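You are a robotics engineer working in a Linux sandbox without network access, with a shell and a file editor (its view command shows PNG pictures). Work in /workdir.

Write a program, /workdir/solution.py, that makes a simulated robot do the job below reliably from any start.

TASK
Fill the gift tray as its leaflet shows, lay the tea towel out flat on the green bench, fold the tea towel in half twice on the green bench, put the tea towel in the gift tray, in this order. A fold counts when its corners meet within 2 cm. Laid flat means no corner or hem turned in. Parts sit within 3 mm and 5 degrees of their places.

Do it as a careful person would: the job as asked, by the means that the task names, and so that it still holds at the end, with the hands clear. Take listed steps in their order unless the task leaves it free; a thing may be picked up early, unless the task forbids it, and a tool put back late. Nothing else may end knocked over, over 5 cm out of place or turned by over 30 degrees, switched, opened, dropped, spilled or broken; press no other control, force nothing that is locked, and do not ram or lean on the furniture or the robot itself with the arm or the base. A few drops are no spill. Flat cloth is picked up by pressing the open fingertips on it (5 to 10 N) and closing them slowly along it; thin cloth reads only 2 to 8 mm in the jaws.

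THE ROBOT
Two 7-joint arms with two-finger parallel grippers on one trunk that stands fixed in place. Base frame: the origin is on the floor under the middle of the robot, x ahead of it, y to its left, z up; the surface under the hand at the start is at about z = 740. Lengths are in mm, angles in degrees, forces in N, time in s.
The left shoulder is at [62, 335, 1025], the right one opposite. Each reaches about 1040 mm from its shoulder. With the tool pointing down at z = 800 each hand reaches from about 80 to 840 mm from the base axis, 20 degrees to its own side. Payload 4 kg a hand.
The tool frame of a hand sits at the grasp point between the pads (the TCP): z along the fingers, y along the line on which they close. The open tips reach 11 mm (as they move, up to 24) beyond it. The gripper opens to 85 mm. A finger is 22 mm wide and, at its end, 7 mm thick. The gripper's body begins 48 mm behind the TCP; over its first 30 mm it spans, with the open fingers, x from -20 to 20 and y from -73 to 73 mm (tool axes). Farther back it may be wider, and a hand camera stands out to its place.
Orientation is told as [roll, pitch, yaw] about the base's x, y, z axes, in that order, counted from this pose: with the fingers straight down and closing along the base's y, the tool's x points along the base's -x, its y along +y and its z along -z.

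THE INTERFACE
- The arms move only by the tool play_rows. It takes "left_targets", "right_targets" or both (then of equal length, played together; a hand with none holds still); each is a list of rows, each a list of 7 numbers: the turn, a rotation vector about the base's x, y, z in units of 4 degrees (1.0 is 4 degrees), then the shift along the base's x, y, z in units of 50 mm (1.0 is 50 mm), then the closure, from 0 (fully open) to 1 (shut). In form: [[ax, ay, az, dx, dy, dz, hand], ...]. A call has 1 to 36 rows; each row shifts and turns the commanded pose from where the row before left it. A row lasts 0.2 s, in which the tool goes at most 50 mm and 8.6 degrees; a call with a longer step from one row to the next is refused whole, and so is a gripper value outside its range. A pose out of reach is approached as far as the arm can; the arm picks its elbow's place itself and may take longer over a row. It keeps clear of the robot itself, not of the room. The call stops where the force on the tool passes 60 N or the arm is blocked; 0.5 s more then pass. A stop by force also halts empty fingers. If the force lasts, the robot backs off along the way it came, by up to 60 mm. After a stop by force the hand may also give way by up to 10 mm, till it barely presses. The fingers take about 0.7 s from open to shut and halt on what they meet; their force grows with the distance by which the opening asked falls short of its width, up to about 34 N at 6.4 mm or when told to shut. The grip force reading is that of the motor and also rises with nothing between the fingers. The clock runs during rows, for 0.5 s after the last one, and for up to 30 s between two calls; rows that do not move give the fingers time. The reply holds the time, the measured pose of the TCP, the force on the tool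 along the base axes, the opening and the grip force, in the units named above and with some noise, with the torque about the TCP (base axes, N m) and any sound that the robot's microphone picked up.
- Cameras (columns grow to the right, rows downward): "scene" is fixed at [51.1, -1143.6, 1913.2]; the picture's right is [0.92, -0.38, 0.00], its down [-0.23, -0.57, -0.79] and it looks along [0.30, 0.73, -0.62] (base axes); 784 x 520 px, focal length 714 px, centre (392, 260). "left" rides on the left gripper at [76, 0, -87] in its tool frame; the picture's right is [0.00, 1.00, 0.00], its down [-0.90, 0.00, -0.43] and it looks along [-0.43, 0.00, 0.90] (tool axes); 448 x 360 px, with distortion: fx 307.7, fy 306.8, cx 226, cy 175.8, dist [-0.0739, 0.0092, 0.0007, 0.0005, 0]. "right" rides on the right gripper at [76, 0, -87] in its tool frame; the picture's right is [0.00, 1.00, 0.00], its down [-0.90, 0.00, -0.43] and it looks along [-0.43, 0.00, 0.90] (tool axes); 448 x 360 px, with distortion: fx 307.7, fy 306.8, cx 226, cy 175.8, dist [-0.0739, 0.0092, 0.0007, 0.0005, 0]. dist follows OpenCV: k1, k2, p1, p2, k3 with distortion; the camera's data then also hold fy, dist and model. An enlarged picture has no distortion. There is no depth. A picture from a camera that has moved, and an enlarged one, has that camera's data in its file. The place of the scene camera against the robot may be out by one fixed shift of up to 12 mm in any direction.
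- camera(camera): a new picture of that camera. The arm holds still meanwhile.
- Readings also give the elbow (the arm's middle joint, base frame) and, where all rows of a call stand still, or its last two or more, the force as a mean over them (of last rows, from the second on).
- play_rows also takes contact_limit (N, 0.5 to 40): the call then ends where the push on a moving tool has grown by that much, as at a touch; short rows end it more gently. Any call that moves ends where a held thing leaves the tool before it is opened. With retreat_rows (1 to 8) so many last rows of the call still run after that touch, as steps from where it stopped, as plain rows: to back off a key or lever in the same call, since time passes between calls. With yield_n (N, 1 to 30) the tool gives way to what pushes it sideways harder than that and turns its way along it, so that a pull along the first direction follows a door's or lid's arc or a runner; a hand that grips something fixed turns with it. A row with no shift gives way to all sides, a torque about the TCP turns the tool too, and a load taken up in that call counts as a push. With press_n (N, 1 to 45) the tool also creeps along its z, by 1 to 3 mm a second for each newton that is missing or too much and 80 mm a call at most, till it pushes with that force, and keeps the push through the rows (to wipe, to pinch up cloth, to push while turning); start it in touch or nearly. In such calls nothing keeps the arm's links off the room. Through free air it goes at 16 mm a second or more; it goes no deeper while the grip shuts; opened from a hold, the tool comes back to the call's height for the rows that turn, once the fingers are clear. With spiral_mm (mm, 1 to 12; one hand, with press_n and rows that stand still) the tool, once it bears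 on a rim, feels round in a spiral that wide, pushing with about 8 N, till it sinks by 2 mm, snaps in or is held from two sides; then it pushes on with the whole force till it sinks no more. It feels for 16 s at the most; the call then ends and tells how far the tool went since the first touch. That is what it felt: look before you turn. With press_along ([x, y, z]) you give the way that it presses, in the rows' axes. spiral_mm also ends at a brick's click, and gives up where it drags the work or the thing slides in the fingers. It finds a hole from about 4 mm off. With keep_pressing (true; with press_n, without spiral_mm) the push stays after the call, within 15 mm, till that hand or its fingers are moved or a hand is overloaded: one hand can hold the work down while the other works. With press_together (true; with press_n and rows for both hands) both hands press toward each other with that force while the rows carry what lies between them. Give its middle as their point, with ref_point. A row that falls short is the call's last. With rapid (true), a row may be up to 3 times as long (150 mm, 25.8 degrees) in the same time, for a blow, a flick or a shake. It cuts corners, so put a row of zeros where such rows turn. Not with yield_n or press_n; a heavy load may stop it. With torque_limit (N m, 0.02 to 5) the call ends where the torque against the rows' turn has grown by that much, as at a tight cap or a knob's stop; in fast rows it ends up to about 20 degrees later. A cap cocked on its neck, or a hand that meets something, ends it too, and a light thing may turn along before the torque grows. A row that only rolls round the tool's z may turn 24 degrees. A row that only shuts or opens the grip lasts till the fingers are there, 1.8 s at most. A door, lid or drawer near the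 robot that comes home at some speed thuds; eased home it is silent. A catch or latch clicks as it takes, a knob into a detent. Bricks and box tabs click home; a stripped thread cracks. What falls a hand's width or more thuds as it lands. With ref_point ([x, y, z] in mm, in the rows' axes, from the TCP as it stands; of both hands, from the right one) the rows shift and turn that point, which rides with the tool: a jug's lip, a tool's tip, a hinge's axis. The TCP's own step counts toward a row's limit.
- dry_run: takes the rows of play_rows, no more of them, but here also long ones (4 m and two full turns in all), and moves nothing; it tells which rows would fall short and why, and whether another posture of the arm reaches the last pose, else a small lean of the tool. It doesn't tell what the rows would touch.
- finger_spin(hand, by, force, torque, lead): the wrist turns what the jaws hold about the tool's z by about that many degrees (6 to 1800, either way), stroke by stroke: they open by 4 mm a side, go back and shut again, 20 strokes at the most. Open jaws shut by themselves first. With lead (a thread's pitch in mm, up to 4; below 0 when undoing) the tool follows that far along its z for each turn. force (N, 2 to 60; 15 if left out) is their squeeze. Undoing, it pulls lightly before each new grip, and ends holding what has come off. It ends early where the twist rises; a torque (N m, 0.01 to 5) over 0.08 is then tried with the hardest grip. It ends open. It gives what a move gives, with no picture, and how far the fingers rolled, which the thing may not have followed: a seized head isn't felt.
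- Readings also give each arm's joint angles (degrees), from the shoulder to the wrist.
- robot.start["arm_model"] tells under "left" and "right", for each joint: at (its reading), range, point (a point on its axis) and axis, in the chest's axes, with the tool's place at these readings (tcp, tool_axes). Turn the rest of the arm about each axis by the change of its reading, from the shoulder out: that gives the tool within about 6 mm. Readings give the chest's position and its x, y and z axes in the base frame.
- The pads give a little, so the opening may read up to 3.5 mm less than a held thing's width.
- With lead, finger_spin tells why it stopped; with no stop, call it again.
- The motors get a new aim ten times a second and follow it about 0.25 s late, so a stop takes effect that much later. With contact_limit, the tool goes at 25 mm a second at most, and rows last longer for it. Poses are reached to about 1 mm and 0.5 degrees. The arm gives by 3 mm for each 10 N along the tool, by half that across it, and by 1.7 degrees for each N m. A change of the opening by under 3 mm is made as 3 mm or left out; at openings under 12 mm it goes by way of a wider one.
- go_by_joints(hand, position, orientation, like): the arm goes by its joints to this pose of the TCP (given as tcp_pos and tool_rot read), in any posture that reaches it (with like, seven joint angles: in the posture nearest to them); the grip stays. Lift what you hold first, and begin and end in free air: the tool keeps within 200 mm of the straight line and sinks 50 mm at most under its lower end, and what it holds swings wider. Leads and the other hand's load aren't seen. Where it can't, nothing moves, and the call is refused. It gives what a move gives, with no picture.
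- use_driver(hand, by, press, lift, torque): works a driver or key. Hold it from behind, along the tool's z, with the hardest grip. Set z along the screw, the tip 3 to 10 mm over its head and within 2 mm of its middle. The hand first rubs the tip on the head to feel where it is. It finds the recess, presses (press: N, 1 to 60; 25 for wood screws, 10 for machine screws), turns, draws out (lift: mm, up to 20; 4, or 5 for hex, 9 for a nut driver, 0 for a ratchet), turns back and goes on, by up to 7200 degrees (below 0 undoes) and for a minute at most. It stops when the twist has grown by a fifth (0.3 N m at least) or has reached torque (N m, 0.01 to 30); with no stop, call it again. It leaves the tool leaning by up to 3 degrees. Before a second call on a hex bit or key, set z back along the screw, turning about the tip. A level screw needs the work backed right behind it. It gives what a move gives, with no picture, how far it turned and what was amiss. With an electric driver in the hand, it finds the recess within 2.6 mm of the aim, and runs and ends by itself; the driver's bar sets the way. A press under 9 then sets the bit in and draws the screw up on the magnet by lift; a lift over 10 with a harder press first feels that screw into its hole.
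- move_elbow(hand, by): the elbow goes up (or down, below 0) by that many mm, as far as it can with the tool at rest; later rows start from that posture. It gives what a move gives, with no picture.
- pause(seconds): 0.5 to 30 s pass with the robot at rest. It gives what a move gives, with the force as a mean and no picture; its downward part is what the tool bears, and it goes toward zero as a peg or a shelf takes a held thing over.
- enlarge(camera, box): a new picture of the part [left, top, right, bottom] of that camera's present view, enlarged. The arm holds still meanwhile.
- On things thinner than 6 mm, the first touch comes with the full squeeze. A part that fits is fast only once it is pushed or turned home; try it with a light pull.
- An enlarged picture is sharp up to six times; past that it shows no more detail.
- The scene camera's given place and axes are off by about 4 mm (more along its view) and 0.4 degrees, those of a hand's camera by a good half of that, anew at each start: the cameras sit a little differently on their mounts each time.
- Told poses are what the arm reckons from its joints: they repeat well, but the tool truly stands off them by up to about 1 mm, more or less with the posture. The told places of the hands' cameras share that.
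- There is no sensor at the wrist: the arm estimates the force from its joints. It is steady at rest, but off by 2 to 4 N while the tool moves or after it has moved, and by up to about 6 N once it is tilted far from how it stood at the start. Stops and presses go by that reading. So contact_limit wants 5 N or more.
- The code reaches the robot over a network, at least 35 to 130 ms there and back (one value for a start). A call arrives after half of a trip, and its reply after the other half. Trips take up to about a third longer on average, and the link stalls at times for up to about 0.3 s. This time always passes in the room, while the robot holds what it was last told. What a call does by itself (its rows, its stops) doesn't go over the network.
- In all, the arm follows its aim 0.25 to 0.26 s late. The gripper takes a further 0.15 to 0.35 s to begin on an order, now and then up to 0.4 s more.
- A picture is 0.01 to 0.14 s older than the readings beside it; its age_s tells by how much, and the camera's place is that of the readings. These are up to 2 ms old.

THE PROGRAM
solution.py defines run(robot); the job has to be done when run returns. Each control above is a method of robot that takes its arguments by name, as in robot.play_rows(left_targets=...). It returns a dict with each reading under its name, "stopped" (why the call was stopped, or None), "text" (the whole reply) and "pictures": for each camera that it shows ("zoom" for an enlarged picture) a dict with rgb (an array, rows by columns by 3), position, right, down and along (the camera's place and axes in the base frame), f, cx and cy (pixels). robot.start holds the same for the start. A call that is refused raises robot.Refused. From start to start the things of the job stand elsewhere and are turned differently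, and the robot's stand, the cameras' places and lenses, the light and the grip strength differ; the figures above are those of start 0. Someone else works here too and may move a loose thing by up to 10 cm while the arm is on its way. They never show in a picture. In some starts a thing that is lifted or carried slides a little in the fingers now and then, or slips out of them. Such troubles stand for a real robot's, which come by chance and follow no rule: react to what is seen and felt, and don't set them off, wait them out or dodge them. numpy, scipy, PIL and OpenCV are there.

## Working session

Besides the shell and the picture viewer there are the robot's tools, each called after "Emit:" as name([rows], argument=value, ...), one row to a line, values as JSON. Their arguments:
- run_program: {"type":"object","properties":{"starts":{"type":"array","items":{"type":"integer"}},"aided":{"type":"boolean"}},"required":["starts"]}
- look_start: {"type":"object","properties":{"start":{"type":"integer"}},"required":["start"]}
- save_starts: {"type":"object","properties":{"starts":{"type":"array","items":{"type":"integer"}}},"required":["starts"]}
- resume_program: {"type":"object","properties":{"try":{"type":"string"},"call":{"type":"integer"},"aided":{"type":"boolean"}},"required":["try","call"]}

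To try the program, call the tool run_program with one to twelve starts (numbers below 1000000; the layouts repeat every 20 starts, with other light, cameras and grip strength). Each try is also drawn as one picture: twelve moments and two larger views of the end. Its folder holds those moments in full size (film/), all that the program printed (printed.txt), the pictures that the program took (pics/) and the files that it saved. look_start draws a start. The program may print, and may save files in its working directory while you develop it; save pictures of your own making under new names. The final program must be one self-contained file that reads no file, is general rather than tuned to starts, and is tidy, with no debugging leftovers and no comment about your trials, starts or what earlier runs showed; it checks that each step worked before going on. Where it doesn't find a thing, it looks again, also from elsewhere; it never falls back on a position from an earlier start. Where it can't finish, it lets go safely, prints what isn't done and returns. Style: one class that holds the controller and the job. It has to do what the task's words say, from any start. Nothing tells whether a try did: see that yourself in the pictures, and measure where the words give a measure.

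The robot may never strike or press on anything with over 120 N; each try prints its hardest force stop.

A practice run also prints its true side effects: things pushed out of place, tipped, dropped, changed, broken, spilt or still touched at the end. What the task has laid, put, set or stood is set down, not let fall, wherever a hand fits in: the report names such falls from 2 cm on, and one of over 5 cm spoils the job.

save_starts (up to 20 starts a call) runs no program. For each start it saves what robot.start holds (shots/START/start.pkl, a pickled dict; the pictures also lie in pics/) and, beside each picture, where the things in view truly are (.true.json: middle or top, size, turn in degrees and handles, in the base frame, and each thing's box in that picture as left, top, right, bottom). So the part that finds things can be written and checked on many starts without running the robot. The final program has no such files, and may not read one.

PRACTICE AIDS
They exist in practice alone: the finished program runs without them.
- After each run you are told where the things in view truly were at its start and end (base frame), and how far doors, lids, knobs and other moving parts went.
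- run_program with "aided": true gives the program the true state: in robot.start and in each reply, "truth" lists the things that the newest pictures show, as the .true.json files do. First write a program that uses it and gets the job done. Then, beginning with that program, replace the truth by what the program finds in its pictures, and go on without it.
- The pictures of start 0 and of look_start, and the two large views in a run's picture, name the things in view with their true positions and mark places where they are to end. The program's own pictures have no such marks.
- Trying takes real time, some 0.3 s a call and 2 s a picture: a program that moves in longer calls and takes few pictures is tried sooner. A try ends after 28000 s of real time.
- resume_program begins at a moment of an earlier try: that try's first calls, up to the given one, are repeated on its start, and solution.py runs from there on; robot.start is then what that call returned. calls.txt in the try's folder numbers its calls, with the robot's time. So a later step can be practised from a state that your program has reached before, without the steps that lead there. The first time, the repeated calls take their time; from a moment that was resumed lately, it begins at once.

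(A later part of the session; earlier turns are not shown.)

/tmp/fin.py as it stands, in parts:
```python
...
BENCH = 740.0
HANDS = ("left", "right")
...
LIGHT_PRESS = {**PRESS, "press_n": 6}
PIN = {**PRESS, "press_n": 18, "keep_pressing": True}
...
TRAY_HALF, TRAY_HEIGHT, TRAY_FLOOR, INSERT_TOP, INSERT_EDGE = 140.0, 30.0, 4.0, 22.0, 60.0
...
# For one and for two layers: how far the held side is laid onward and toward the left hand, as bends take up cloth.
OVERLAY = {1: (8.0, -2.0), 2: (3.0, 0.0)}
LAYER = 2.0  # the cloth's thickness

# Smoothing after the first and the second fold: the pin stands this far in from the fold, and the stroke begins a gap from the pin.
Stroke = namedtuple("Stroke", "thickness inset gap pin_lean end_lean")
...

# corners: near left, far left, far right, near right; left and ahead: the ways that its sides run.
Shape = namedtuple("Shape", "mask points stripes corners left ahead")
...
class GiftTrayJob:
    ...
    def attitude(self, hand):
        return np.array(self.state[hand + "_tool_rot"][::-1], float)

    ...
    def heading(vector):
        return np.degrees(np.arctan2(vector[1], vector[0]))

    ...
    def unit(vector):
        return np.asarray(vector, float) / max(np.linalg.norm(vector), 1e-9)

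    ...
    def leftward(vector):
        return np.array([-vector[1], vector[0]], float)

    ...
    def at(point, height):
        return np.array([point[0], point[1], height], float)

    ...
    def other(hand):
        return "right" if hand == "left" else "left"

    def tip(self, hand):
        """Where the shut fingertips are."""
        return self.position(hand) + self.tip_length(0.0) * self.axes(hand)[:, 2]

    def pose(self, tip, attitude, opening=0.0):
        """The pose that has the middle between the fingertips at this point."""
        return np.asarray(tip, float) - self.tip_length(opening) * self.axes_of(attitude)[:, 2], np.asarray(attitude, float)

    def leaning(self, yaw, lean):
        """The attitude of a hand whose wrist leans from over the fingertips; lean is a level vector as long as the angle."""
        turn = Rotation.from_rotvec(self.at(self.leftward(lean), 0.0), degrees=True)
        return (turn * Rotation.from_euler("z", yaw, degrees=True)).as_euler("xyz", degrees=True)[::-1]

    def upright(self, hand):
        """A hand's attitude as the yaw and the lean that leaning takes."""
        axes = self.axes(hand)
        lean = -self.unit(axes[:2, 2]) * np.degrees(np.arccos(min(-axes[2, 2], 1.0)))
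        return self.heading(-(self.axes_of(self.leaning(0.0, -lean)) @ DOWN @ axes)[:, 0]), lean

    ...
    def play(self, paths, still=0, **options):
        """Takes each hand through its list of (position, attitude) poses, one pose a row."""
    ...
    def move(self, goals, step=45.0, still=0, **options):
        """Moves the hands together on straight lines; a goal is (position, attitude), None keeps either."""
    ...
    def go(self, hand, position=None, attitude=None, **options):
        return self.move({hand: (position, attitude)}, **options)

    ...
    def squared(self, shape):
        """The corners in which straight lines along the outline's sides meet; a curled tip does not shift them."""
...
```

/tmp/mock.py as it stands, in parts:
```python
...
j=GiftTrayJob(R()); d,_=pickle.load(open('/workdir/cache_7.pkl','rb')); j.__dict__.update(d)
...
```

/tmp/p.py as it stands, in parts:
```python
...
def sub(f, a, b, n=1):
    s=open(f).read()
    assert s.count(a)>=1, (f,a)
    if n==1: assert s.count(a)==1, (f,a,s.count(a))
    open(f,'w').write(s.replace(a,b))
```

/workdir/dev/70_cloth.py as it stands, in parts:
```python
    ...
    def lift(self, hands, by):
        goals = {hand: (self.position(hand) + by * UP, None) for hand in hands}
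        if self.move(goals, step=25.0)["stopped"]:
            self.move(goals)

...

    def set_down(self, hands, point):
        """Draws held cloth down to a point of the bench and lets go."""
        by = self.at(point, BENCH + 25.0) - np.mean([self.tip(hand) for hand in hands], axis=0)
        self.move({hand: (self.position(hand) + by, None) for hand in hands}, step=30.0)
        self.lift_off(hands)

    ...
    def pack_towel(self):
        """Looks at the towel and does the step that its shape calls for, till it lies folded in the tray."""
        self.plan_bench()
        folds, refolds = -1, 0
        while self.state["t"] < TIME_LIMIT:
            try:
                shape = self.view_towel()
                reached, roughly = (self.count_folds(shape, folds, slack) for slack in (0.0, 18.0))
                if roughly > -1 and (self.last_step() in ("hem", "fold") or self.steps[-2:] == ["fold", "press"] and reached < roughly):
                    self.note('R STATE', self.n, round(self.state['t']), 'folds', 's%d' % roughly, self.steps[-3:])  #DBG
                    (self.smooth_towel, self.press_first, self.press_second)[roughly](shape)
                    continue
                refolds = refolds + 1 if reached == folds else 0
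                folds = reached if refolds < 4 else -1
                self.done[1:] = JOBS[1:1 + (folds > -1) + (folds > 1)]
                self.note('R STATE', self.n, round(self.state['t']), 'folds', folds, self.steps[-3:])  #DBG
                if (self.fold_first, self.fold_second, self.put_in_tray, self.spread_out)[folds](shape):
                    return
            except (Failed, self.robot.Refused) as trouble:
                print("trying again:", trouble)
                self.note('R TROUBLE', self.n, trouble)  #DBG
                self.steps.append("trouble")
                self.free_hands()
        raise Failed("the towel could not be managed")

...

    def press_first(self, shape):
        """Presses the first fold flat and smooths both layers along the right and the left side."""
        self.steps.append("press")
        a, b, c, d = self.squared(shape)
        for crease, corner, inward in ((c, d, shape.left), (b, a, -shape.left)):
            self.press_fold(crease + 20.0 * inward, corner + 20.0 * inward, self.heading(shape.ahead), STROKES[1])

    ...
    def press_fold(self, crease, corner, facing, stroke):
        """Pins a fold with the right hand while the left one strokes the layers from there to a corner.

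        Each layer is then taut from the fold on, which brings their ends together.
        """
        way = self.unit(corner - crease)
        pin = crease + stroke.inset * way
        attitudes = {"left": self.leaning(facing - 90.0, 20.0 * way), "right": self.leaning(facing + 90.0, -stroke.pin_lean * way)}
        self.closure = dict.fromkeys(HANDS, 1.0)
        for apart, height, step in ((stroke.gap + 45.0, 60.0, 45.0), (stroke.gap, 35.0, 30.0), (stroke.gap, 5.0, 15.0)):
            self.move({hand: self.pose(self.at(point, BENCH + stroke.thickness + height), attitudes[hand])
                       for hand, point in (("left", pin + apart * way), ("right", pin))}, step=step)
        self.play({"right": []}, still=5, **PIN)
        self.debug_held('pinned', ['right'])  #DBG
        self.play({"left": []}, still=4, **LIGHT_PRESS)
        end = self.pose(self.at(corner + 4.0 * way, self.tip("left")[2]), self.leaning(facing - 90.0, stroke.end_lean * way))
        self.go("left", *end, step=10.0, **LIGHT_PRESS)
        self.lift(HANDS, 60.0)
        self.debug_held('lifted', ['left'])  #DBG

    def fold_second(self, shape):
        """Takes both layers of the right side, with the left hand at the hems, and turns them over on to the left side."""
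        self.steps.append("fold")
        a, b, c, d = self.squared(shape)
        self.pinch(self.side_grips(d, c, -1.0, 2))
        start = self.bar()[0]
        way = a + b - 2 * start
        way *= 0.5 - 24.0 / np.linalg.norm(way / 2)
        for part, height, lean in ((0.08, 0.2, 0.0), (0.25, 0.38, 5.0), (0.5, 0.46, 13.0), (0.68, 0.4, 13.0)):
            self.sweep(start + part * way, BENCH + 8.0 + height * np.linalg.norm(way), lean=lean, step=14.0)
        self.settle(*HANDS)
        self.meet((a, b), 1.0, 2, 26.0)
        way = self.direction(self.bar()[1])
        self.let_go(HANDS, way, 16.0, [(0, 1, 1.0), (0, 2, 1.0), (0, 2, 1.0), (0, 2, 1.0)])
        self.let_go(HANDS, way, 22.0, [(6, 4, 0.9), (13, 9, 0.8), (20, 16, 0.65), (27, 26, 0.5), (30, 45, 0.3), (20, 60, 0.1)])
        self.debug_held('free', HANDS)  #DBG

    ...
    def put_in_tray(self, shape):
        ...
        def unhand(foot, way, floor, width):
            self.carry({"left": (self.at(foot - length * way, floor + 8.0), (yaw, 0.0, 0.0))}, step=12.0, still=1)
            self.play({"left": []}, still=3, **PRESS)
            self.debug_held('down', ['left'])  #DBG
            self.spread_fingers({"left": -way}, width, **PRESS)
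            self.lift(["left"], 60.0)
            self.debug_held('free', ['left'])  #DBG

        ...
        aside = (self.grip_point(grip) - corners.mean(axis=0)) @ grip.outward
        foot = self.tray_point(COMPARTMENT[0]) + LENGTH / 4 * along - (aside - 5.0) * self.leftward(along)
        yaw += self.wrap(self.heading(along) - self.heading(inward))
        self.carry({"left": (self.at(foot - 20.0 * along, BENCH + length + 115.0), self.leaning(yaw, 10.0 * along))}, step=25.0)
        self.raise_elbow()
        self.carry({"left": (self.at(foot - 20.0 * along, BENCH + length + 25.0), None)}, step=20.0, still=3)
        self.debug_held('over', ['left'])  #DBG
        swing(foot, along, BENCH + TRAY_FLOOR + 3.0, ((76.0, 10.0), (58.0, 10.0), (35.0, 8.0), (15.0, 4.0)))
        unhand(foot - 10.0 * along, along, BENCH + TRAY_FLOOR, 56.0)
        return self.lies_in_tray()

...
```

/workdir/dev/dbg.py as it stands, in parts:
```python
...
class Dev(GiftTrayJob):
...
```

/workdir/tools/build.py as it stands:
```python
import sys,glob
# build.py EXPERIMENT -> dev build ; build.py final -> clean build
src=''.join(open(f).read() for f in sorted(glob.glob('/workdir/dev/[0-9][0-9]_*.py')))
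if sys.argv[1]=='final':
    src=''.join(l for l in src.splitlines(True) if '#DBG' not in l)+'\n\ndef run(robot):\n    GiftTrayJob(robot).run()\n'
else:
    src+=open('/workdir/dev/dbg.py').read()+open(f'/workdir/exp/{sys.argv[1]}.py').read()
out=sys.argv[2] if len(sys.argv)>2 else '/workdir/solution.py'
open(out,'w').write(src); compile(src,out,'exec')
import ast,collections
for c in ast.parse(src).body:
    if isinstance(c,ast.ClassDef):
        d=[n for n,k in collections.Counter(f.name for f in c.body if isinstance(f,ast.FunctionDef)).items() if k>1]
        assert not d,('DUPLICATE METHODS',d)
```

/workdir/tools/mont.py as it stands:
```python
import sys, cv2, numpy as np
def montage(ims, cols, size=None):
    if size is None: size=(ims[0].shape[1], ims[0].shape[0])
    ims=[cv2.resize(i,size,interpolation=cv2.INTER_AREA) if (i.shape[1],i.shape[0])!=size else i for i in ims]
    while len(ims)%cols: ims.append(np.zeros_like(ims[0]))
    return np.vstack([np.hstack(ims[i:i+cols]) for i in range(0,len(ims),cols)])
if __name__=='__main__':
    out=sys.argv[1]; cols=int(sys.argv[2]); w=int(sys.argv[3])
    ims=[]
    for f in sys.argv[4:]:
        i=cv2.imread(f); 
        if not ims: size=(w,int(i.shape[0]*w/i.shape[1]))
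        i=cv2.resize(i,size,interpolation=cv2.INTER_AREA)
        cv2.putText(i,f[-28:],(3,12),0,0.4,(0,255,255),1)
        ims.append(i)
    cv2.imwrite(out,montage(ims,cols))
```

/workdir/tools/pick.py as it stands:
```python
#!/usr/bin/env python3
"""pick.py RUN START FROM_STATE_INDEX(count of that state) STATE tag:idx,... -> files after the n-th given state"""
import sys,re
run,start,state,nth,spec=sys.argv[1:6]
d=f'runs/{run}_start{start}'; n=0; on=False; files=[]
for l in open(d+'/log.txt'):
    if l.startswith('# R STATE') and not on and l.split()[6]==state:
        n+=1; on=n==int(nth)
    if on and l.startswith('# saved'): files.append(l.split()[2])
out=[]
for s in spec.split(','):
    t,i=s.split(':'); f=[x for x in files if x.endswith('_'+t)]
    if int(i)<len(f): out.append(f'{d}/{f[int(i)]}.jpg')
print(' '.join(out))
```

View /tmp/a.png

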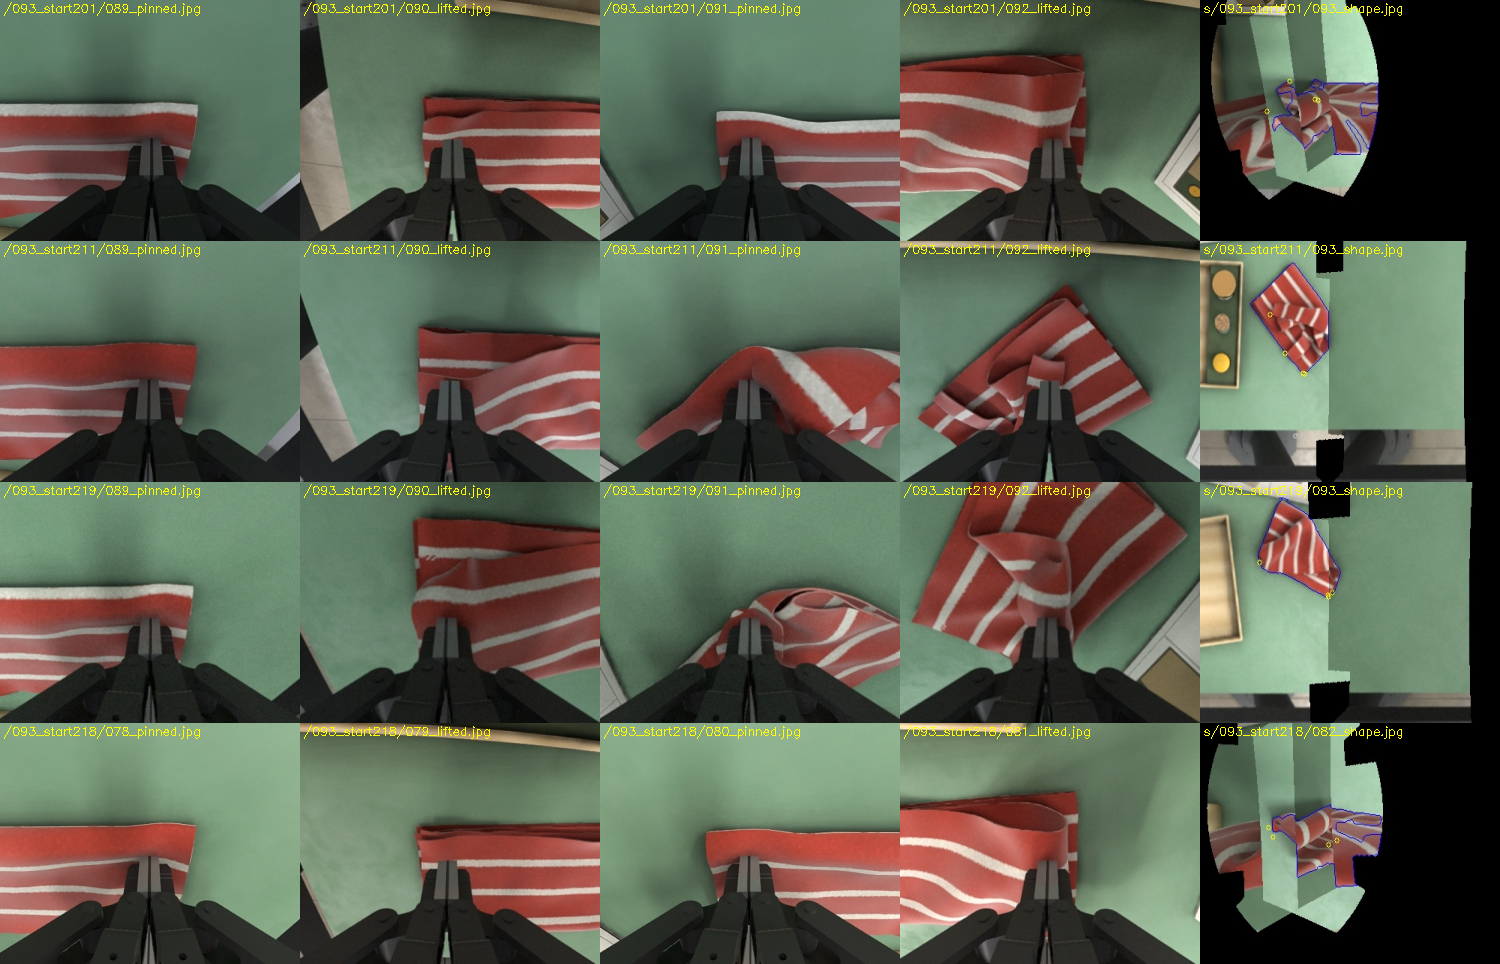

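```bash
cd /workdir; grep -n "iron(" old/70_b087.py | cut -c1-220; python3 tools/layers.py 087 | grep -v "behind\|pinched\|down\|packet\|  2  " | cut -c1-80; python3 tools/mont.py /tmp/a.png 4 370 $(for s in 201 207 211 214 217 219; do python3 tools/pick.py 093 $s 1 1 free:0; done) $(python3 tools/pick.py 093 207 2 1 packet:0,free:0)
```

```text
171:    def iron(self, strokes, floor, reach=70.0):
299:        self.iron({hand: (corner - 6.0 * way, way) for hand, corner, way in (
320:        self.iron({hand: (corner - 8.0 * ways[hand], ways[hand]) for hand, corner in zip(HANDS, corners)}, BENCH + 2 * LAYER)
340:        self.iron({hand: (end, way) for hand, end in ends.items()}, BENCH + 4 * LAYER, 80.0)
136
   1  free    (313,133,741) (  6, 10,  4) (  7,  6,  5) ( 17,-20, 25) 
137
137
   1  free    (355, 91,741) (  0, -4,  6) ( 18,-18, 19) (  1,-21, 14) 
138
   1  free    (335, 79,741) (  0, -5,  1) ( 18,  8, 12) ( 42,-74,  4) 
139
139
   1  free    (365,101,741) ( -9,-10,  5) (  0, -9, 18) ( -6,-43, 27) 
141
   1  free    (372,100,741) ( -9, -7,  9) (  5,-14, 18) ( -9,-24, 19) 
147
147
   1  free    (340, 73,745) ( 14, -6,  5) ( 25,  1, -2) ( -3,-26, 12) 
149
151
   1  free    (367, 62,741) ( -3, -4,  1) (  2,-22, 22) ( -7,-28, 16) 
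```

View /tmp/a.png

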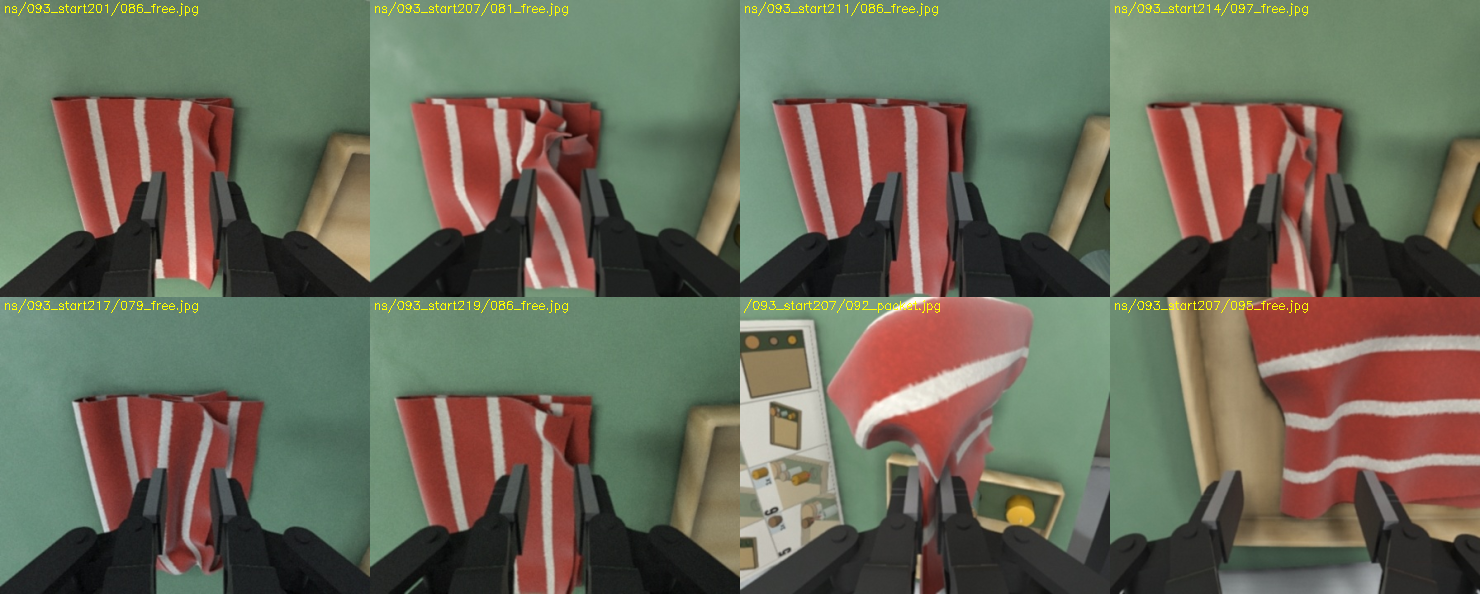

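```bash
cd /workdir; sed -n 334,341p old/70_b087.py | cut -c1-200; for s in 136 137 138 139 141 147 151; do echo -n "$s: "; awk '/STATE/{on=($7=="1")} on&&/^# R (free|ironed)/{sub(/.*TRUE /,""); sub(/ open.* d /," "); printf "%s | ", $0}' runs/087_start$s/log.txt | cut -c1-330; echo; done; grep -A48 "STATE.* folds 2" runs/093_start207/log.txt | grep "^# R" | cut -c1-175
```

```text
        way = -self.direction(self.bar()[1])
        ends = {hand: self.tip(hand)[:2] + 45.0 * way for hand in HANDS}
        self.let_go(HANDS, way, 16.0, [(0, 1, 1.0), (0, 2, 1.0), (0, 2, 1.0), (0, 2, 1.0)])
        self.debug_held('opened', [])  #DBG
        self.let_go(HANDS, way, 22.0, [(6, 4, 0.9), (13, 9, 0.8), (20, 16, 0.65), (27, 26, 0.5), (30, 45, 0.3), (20, 60, 0.1)])
        self.debug_held('free', HANDS)  #DBG
        self.iron({hand: (end, way) for hand, end in ends.items()}, BENCH + 4 * LAYER, 80.0)

136: [[320,139,746],[319,143,745],[313,133,741],[330,113,766]] [4,36,34,12,10,38] | [[320,163,745],[318,164,743],[313,153,741],[322,147,807]] [3,67,64,12,13,66] | 

137: [[356,70,755],[355,91,741],[355,87,747],[373,73,760]] [25,26,18,7,19,32] | [[358,93,751],[354,101,741],[355,98,745],[362,94,751]] [13,10,4,5,8,15] | 

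138: [[335,74,742],[353,87,753],[377,5,745],[335,79,741]] [25,85,5,86,81,23] | [[330,73,742],[346,87,753],[377,3,746],[330,78,741]] [24,89,5,90,84,22] | 

139: [[359,58,768],[365,101,741],[356,91,746],[365,92,759]] [51,16,36,14,40,20] | [[357,91,757],[365,115,741],[357,105,745],[362,107,756]] [30,12,17,13,18,17] | 

141: [[363,76,760],[372,100,741],[363,93,750],[377,86,759]] [32,18,17,15,20,23] | [[367,91,750],[379,111,741],[369,105,749],[377,105,757]] [25,11,19,14,14,17] | 

147: [[337,47,757],[340,73,745],[354,67,750],[365,74,743]] [29,15,41,16,27,25] | [[343,81,754],[346,95,744],[360,88,748],[371,96,743]] [17,14,34,16,19,25] | 

151: [[364,58,742],[369,40,763],[360,34,757],[367,62,741]] [28,33,5,12,29,31] | [[369,78,742],[371,72,761],[361,65,754],[372,83,741]] [20,25,6,14,19,23] | 

# R STATE 423 679 folds 2 ['press', 'fold', 'press']
# R pinched 433 [7.7] [[521, 20, 743]] TRUE [[375,70,744],[378,64,743],[372,57,744],[368,59,747]] open 0.2 top 781 d [7,5,13,9,13,12]
# R behind 0 461 TRUE [[362,70,744],[366,64,743],[360,56,744],[356,58,747]] open 0.18 top 828 d [7,5,14,10,14,12]
# R packet 440 [6.1] [[405, 25, 1001]] TRUE [[378,77,852],[404,61,838],[392,64,841],[384,82,844]] open 0.07 top 1040 d [34,20,11,13,22,30]
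# R over 443 [6.1] [[337, 376, 913]] TRUE [[316,429,763],[346,407,749],[335,414,751],[328,434,755]] open 0.07 top 952 d [40,22,15,13,27,33]
# R down 450 [6.1] [[474, 361, 748]] TRUE [[322,422,747],[351,412,745],[339,419,747],[330,438,747]] open 0.22 top 789 d [31,21,18,14,17,33]
# R free 453 [56.0] [[498, 359, 797]] TRUE [[321,421,747],[348,412,745],[337,418,747],[328,437,747]] open 0.25 top 772 d [29,21,17,13,16,32]
# R view TRUE [[321,421,747],[348,412,745],[337,418,747],[328,437,747]] open 0.25 top 772 d [29,21,17,13,16,32]
# R in tray 1.0 1.09 [[-83.0, -102.0], [-83.0, 84.0], [62.0, 112.0], [77.0, -122.0]]
# R END TRUE [[321,421,747],[348,412,745],[337,418,747],[328,437,747]] open 0.25 top 772 d [29,21,17,13,16,32]
```

```bash
cd /workdir; python3 tools/hem.py 093 | sed 's/stre T[0-9]* //; s/free [^v]*//' | cut -c1-200; python3 tools/mont.py /tmp/a.png 4 370 $(for s in 202 214 217 209; do python3 tools/pick.py 093 $s s1 1 pinned:0,lifted:0,pinned:1,lifted:1; done)
```

```text
tart201/ pinc T276/bar257 down T273/bar257 view T270/B292 [22,-16,2] [14,5,2] view T282/B299 [0,-8,2] [-6,9,-1]
tart202/ pinc T268/bar260 down T266/bar260 view T277/B290 [17,-14,4] [9,0,17] view T274/B297 [9,-22,2] [-6,2,10]
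tart207/ pinc T282/bar258 down T281/bar258 view T273/B292 [0,-10,6] [21,9,1] view T284/B297 [-6,-9,-1] [-1,3,0]
tart209/ pinc T270/bar262 down T273/bar260 view T274/B296 [18,-15,16] [29,6,-2] view T291/B297 [10,-10,7] [24,-6,0]
tart211/ pinc T286/bar262 down T285/bar260 view T282/B298 [9,-9,4] [9,7,6] view T287/B298 [-1,-7,6] [-1,4,4]
tart212/ pinc T286/bar261 view T57/B71 [51,-130,7] [169,-126,39]
tart214/ pinc T281/bar257 down T280/bar256 view T281/B293 [21,-10,19] [8,3,-3] view T274/B295 [5,-15,21] [-4,5,0]
tart217/ pinc T271/bar259 down T271/bar257 view T275/B296 [9,-20,-1] [25,1,2] view T290/B295 [-4,-9,-1] [37,-1,1]
tart218/ pinc T271/bar260 down T268/bar258 view T275/B293 [11,-11,14] [9,7,17] view T283/B297 [-2,-10,14] [0,4,8]
tart219/ pinc T277/bar255 down T276/bar255 view T282/B293 [18,-4,11] [5,6,0] view T284/B298 [7,-4,10] [-4,9,-2]
```

View /tmp/a.png

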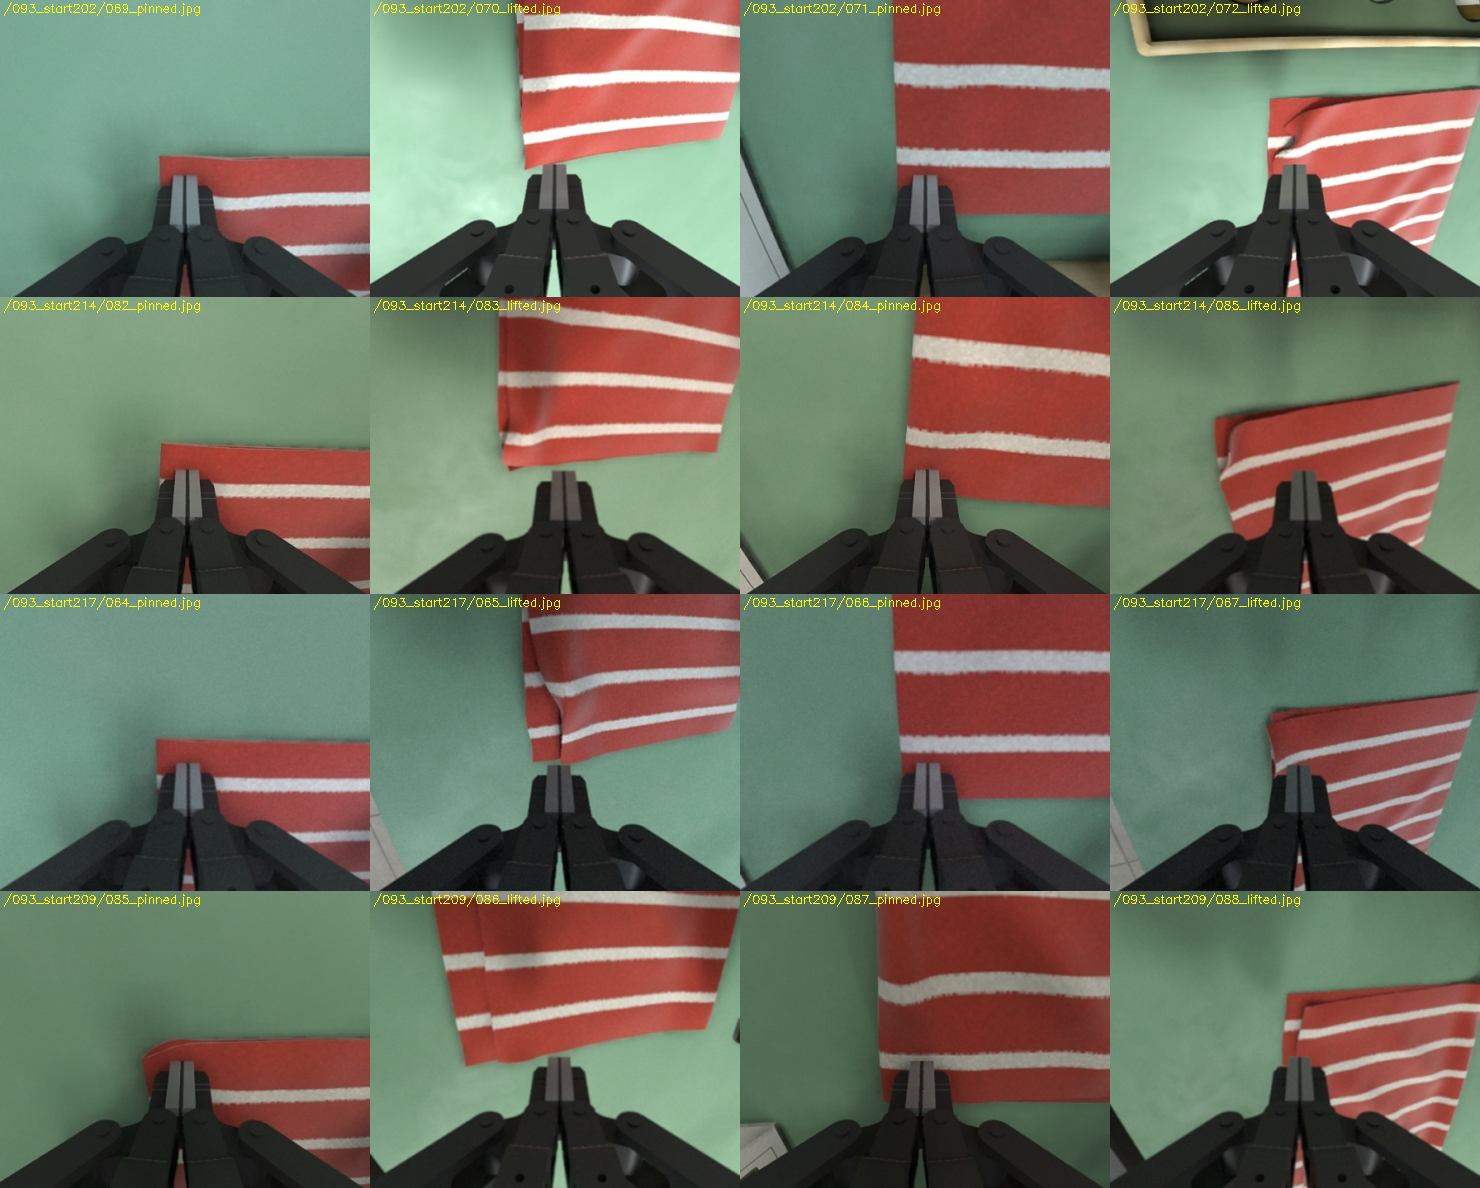

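```bash
cd /workdir; cat > /tmp/e3.py <<'EOF'
exec(open('/tmp/p.py').read())
H,C,T='dev/10_head.py','dev/70_cloth.py','dev/60_towel.py'
sub(H,'OVERLAY = {1: (8.0, -2.0), 2: (3.0, 0.0)}','OVERLAY = {1: (8.0, 1.0), 2: (3.0, 0.0)}')
s=open(H).read(); i=s.index('# Smoothing after the first'); k=s.index('# corners: near left')
open(H,'w').write(s[:i]+s[k:])
s=open(C).read()
i=s.index('    def press_first'); k=s.index('    def fold_second')
s=s[:i]+'''    def smooth_first(self, shape):
        """Presses the first fold flat, smooths both layers along the right and the left side and lays their corners down."""
        self.steps.append("press")
        a, b, c, d = self.squared(shape)
        for crease, corner, inward in ((c, d, shape.left), (b, a, -shape.left)):
            self.press_fold(crease + 20.0 * inward, corner + 20.0 * inward, self.heading(shape.ahead))
        self.brush({"left": (a, self.unit(shape.left - shape.ahead)), "right": (d, self.unit(-shape.left - shape.ahead))}, 2 * LAYER, 70.0)

    def press_fold(self, crease, corner, facing):
        """Pins the fold with the right hand while the left one strokes both layers from there to a corner.

        Each layer is then taut from the fold on, which brings their ends together.
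        """
        way = self.unit(corner - crease)
        pin = crease + 14.0 * way
        attitudes = {"left": self.leaning(facing - 90.0, 20.0 * way), "right": (facing + 90.0, 0.0, 0.0)}
        self.closure = dict.fromkeys(HANDS, 1.0)
        for apart, height, step in ((167.0, 60.0, 45.0), (122.0, 35.0, 30.0), (122.0, 5.0, 15.0)):
            self.move({hand: self.pose(self.at(point, BENCH + 2 * LAYER + height), attitudes[hand])
                       for hand, point in (("left", pin + apart * way), ("right", pin))}, step=step)
        self.play({"right": []}, still=5, **PIN)
        self.play({"left": []}, still=4, **LIGHT_PRESS)
        self.go("left", *self.pose(self.at(corner + 4.0 * way, self.tip("left")[2]), attitudes["left"]), step=10.0, **LIGHT_PRESS)
        self.lift(HANDS, 60.0)
        self.debug_held('lifted', ['left'])  #DBG

    def smooth_second(self, shape):
        """Lays down the ends of the upper layers, which the fingers left standing."""
        self.steps.append("press")
        a, b, _, _ = self.squared(shape)
        self.brush({"left": (a + 15.0 * shape.ahead, shape.left), "right": (b - 15.0 * shape.ahead, shape.left)}, 4 * LAYER, 105.0)

'''+s[k:]
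open(C,'w').write(s)
sub(C,'self.press_first, self.press_second','self.smooth_first, self.smooth_second')
sub(C,'''    def set_down(self''','''    def brush(self, strokes, thickness, reach):
        """Turns standing cloth over with fingertips that pass just above the rest; a stroke is the point where it ends and its way."""
        attitudes = {}
        for hand, (end, way) in strokes.items():
            side = np.sign(self.leftward(way) @ (strokes[self.other(hand)][0] - end))
            attitudes[hand] = self.leaning(self.heading(way) + 90.0 * side, 8.0 * way)
        self.closure = dict.fromkeys(HANDS, 1.0)
        for gap in (9.0, 2.5):
            for back, up, step in ((reach, 40.0, 45.0), (reach, 0.0, 14.0), (-6.0, 0.0, 12.0), (-6.0, 45.0, 25.0)):
                self.move({hand: self.pose(self.at(end - back * way, BENCH + thickness + gap + up), attitudes[hand])
                           for hand, (end, way) in strokes.items()}, step=step)
            self.debug_held('brushed', HANDS)  #DBG

    def set_down(self''')
sub(C,'''unhand(foot - 10.0 * along, along, BENCH + TRAY_FLOOR, 56.0)''','''unhand(foot - 30.0 * along, along, BENCH + TRAY_FLOOR, 44.0)''')
EOF
python3 /tmp/e3.py; sed -i "s/'lifted'/'lifted','brushed'/" tools/layers.py; grep -n "lifted" tools/layers.py | cut -c1-160; cat >> exp/m12.py <<'EOF'
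_smooth=Dev.smooth_second
def _smooth2(j,shape):
    _smooth(j,shape)
    a,b,c,d=j.squared(shape)
    spots={'left':a+12*shape.ahead-12*shape.left,'right':b-12*shape.ahead-12*shape.left}
    for h,step in ((40.0,30.0),(13.0,14.0)):
        j.move({k:j.pose(j.at(p,BENCH+h),(j.upright(k)[0],0.0,0.0)) for k,p in spots.items()},step=step)
    j.play({k:[] for k in spots},still=4,**LIGHT_PRESS); j.lift(HANDS,50.0); j.debug_held('brushed pat',HANDS)
Dev.smooth_second=_smooth2
EOF
python3 tools/build.py final /tmp/fin.py; cat >> /tmp/mock.py <<'EOF'
sh=Shape(None,None,None,c,np.array([0,1.]),np.array([1.,0]))
print('----'); j.smooth_second(sh); print(j.tip('right'),j.attitude('right'))
c=np.array([[356,98.],[574,107],[578,-190],[360,-200]]); print('----'); j.smooth_first(sh); print(j.tip('right'),j.attitude('right'))
EOF
python3 /tmp/mock.py | awk '/----/{n++} n>=1' | sed -n '1,6p;10,11p;24,28p;32,34p'; python3 tools/build.py m12; python3 tools/check.py | grep -v 'unused local'
```

```text
25:        if st in('1','s2','2') and tag in('down','free','lifted','brushed','pinched','packet','drawn'):
----
16 [371.  -7. 797.] [ 0.  0. -8.] 7 True [350. -16.]
3 [371.  -7. 757.] [ 0.  0. -8.] 7 True [350. -16.]
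10 [371. 104. 757.] [ 0.  0. -8.] 7 False [240. -28.]
2 [371. 104. 802.] [ 0.  0. -8.] 7 False [240. -28.]
3 [371.  -7. 790.] [ 0.  0. -8.] 7 True [350. -16.]
[559. 113. 796.] [180.   0.   8.]
----
7 [405.  49. 793.] [-135.    0.    8.] 7 True [292.  12.]
3 [405.  49. 753.] [-135.   -0.    8.] 7 True [292.  12.]
7 [352. 102. 753.] [-135.   -0.    8.] 7 True [244. -47.]
2 [352. 102. 798.] [-135.   -0.    8.] 7 True [244. -47.]
2 [405.  49. 786.] [-135.   -0.    8.] 7 True [292.  12.]
[ 356. -204.  792.] [135.  -0.  -8.]
undefined attrs {'shots', '__dict__'}
unused methods {'run'}
unused attrs {'variant'}
unused globals {'json', 'closeup'}
```

```bash
cd /workdir && ls && wc -l dev/*.py exp/m12.py && cat exp/m12.py
```

```text
cache_7.pkl
dev
exp
old
pics
runs
shots
solution.py
start0
tmp_v
tools
view
    82 dev/10_head.py
   172 dev/20_arms.py
   289 dev/30_see.py
    90 dev/40_room.py
   234 dev/50_fill.py
   136 dev/60_towel.py
   500 dev/70_cloth.py
    53 dev/base0.py
   131 dev/dbg.py
   294 dev/dbg_old.py
    21 exp/m12.py
  2002 total
def experiment(j):
    j.quick('7'); j.steps+=['diagonal','hem']; j.plan_bench=lambda: None
    class Stop(Exception): pass
    real=j.view_towel
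    def view():
        if time.time()-j.t0>950 or 'tray' in j.steps or j.steps.count('diagonal')>1 or j.steps.count('hem')>1:
            real(); raise Stop()
        return real()
    j.view_towel=view
    try: j.pack_towel()
    except Stop: pass
    j.note('R END',j.true_line())
_smooth=Dev.smooth_second
def _smooth2(j,shape):
    _smooth(j,shape)
    a,b,c,d=j.squared(shape)
    spots={'left':a+12*shape.ahead-12*shape.left,'right':b-12*shape.ahead-12*shape.left}
    for h,step in ((40.0,30.0),(13.0,14.0)):
        j.move({k:j.pose(j.at(p,BENCH+h),(j.upright(k)[0],0.0,0.0)) for k,p in spots.items()},step=step)
    j.play({k:[] for k in spots},still=4,**LIGHT_PRESS); j.lift(HANDS,50.0); j.debug_held('brushed pat',HANDS)
Dev.smooth_second=_smooth2
```

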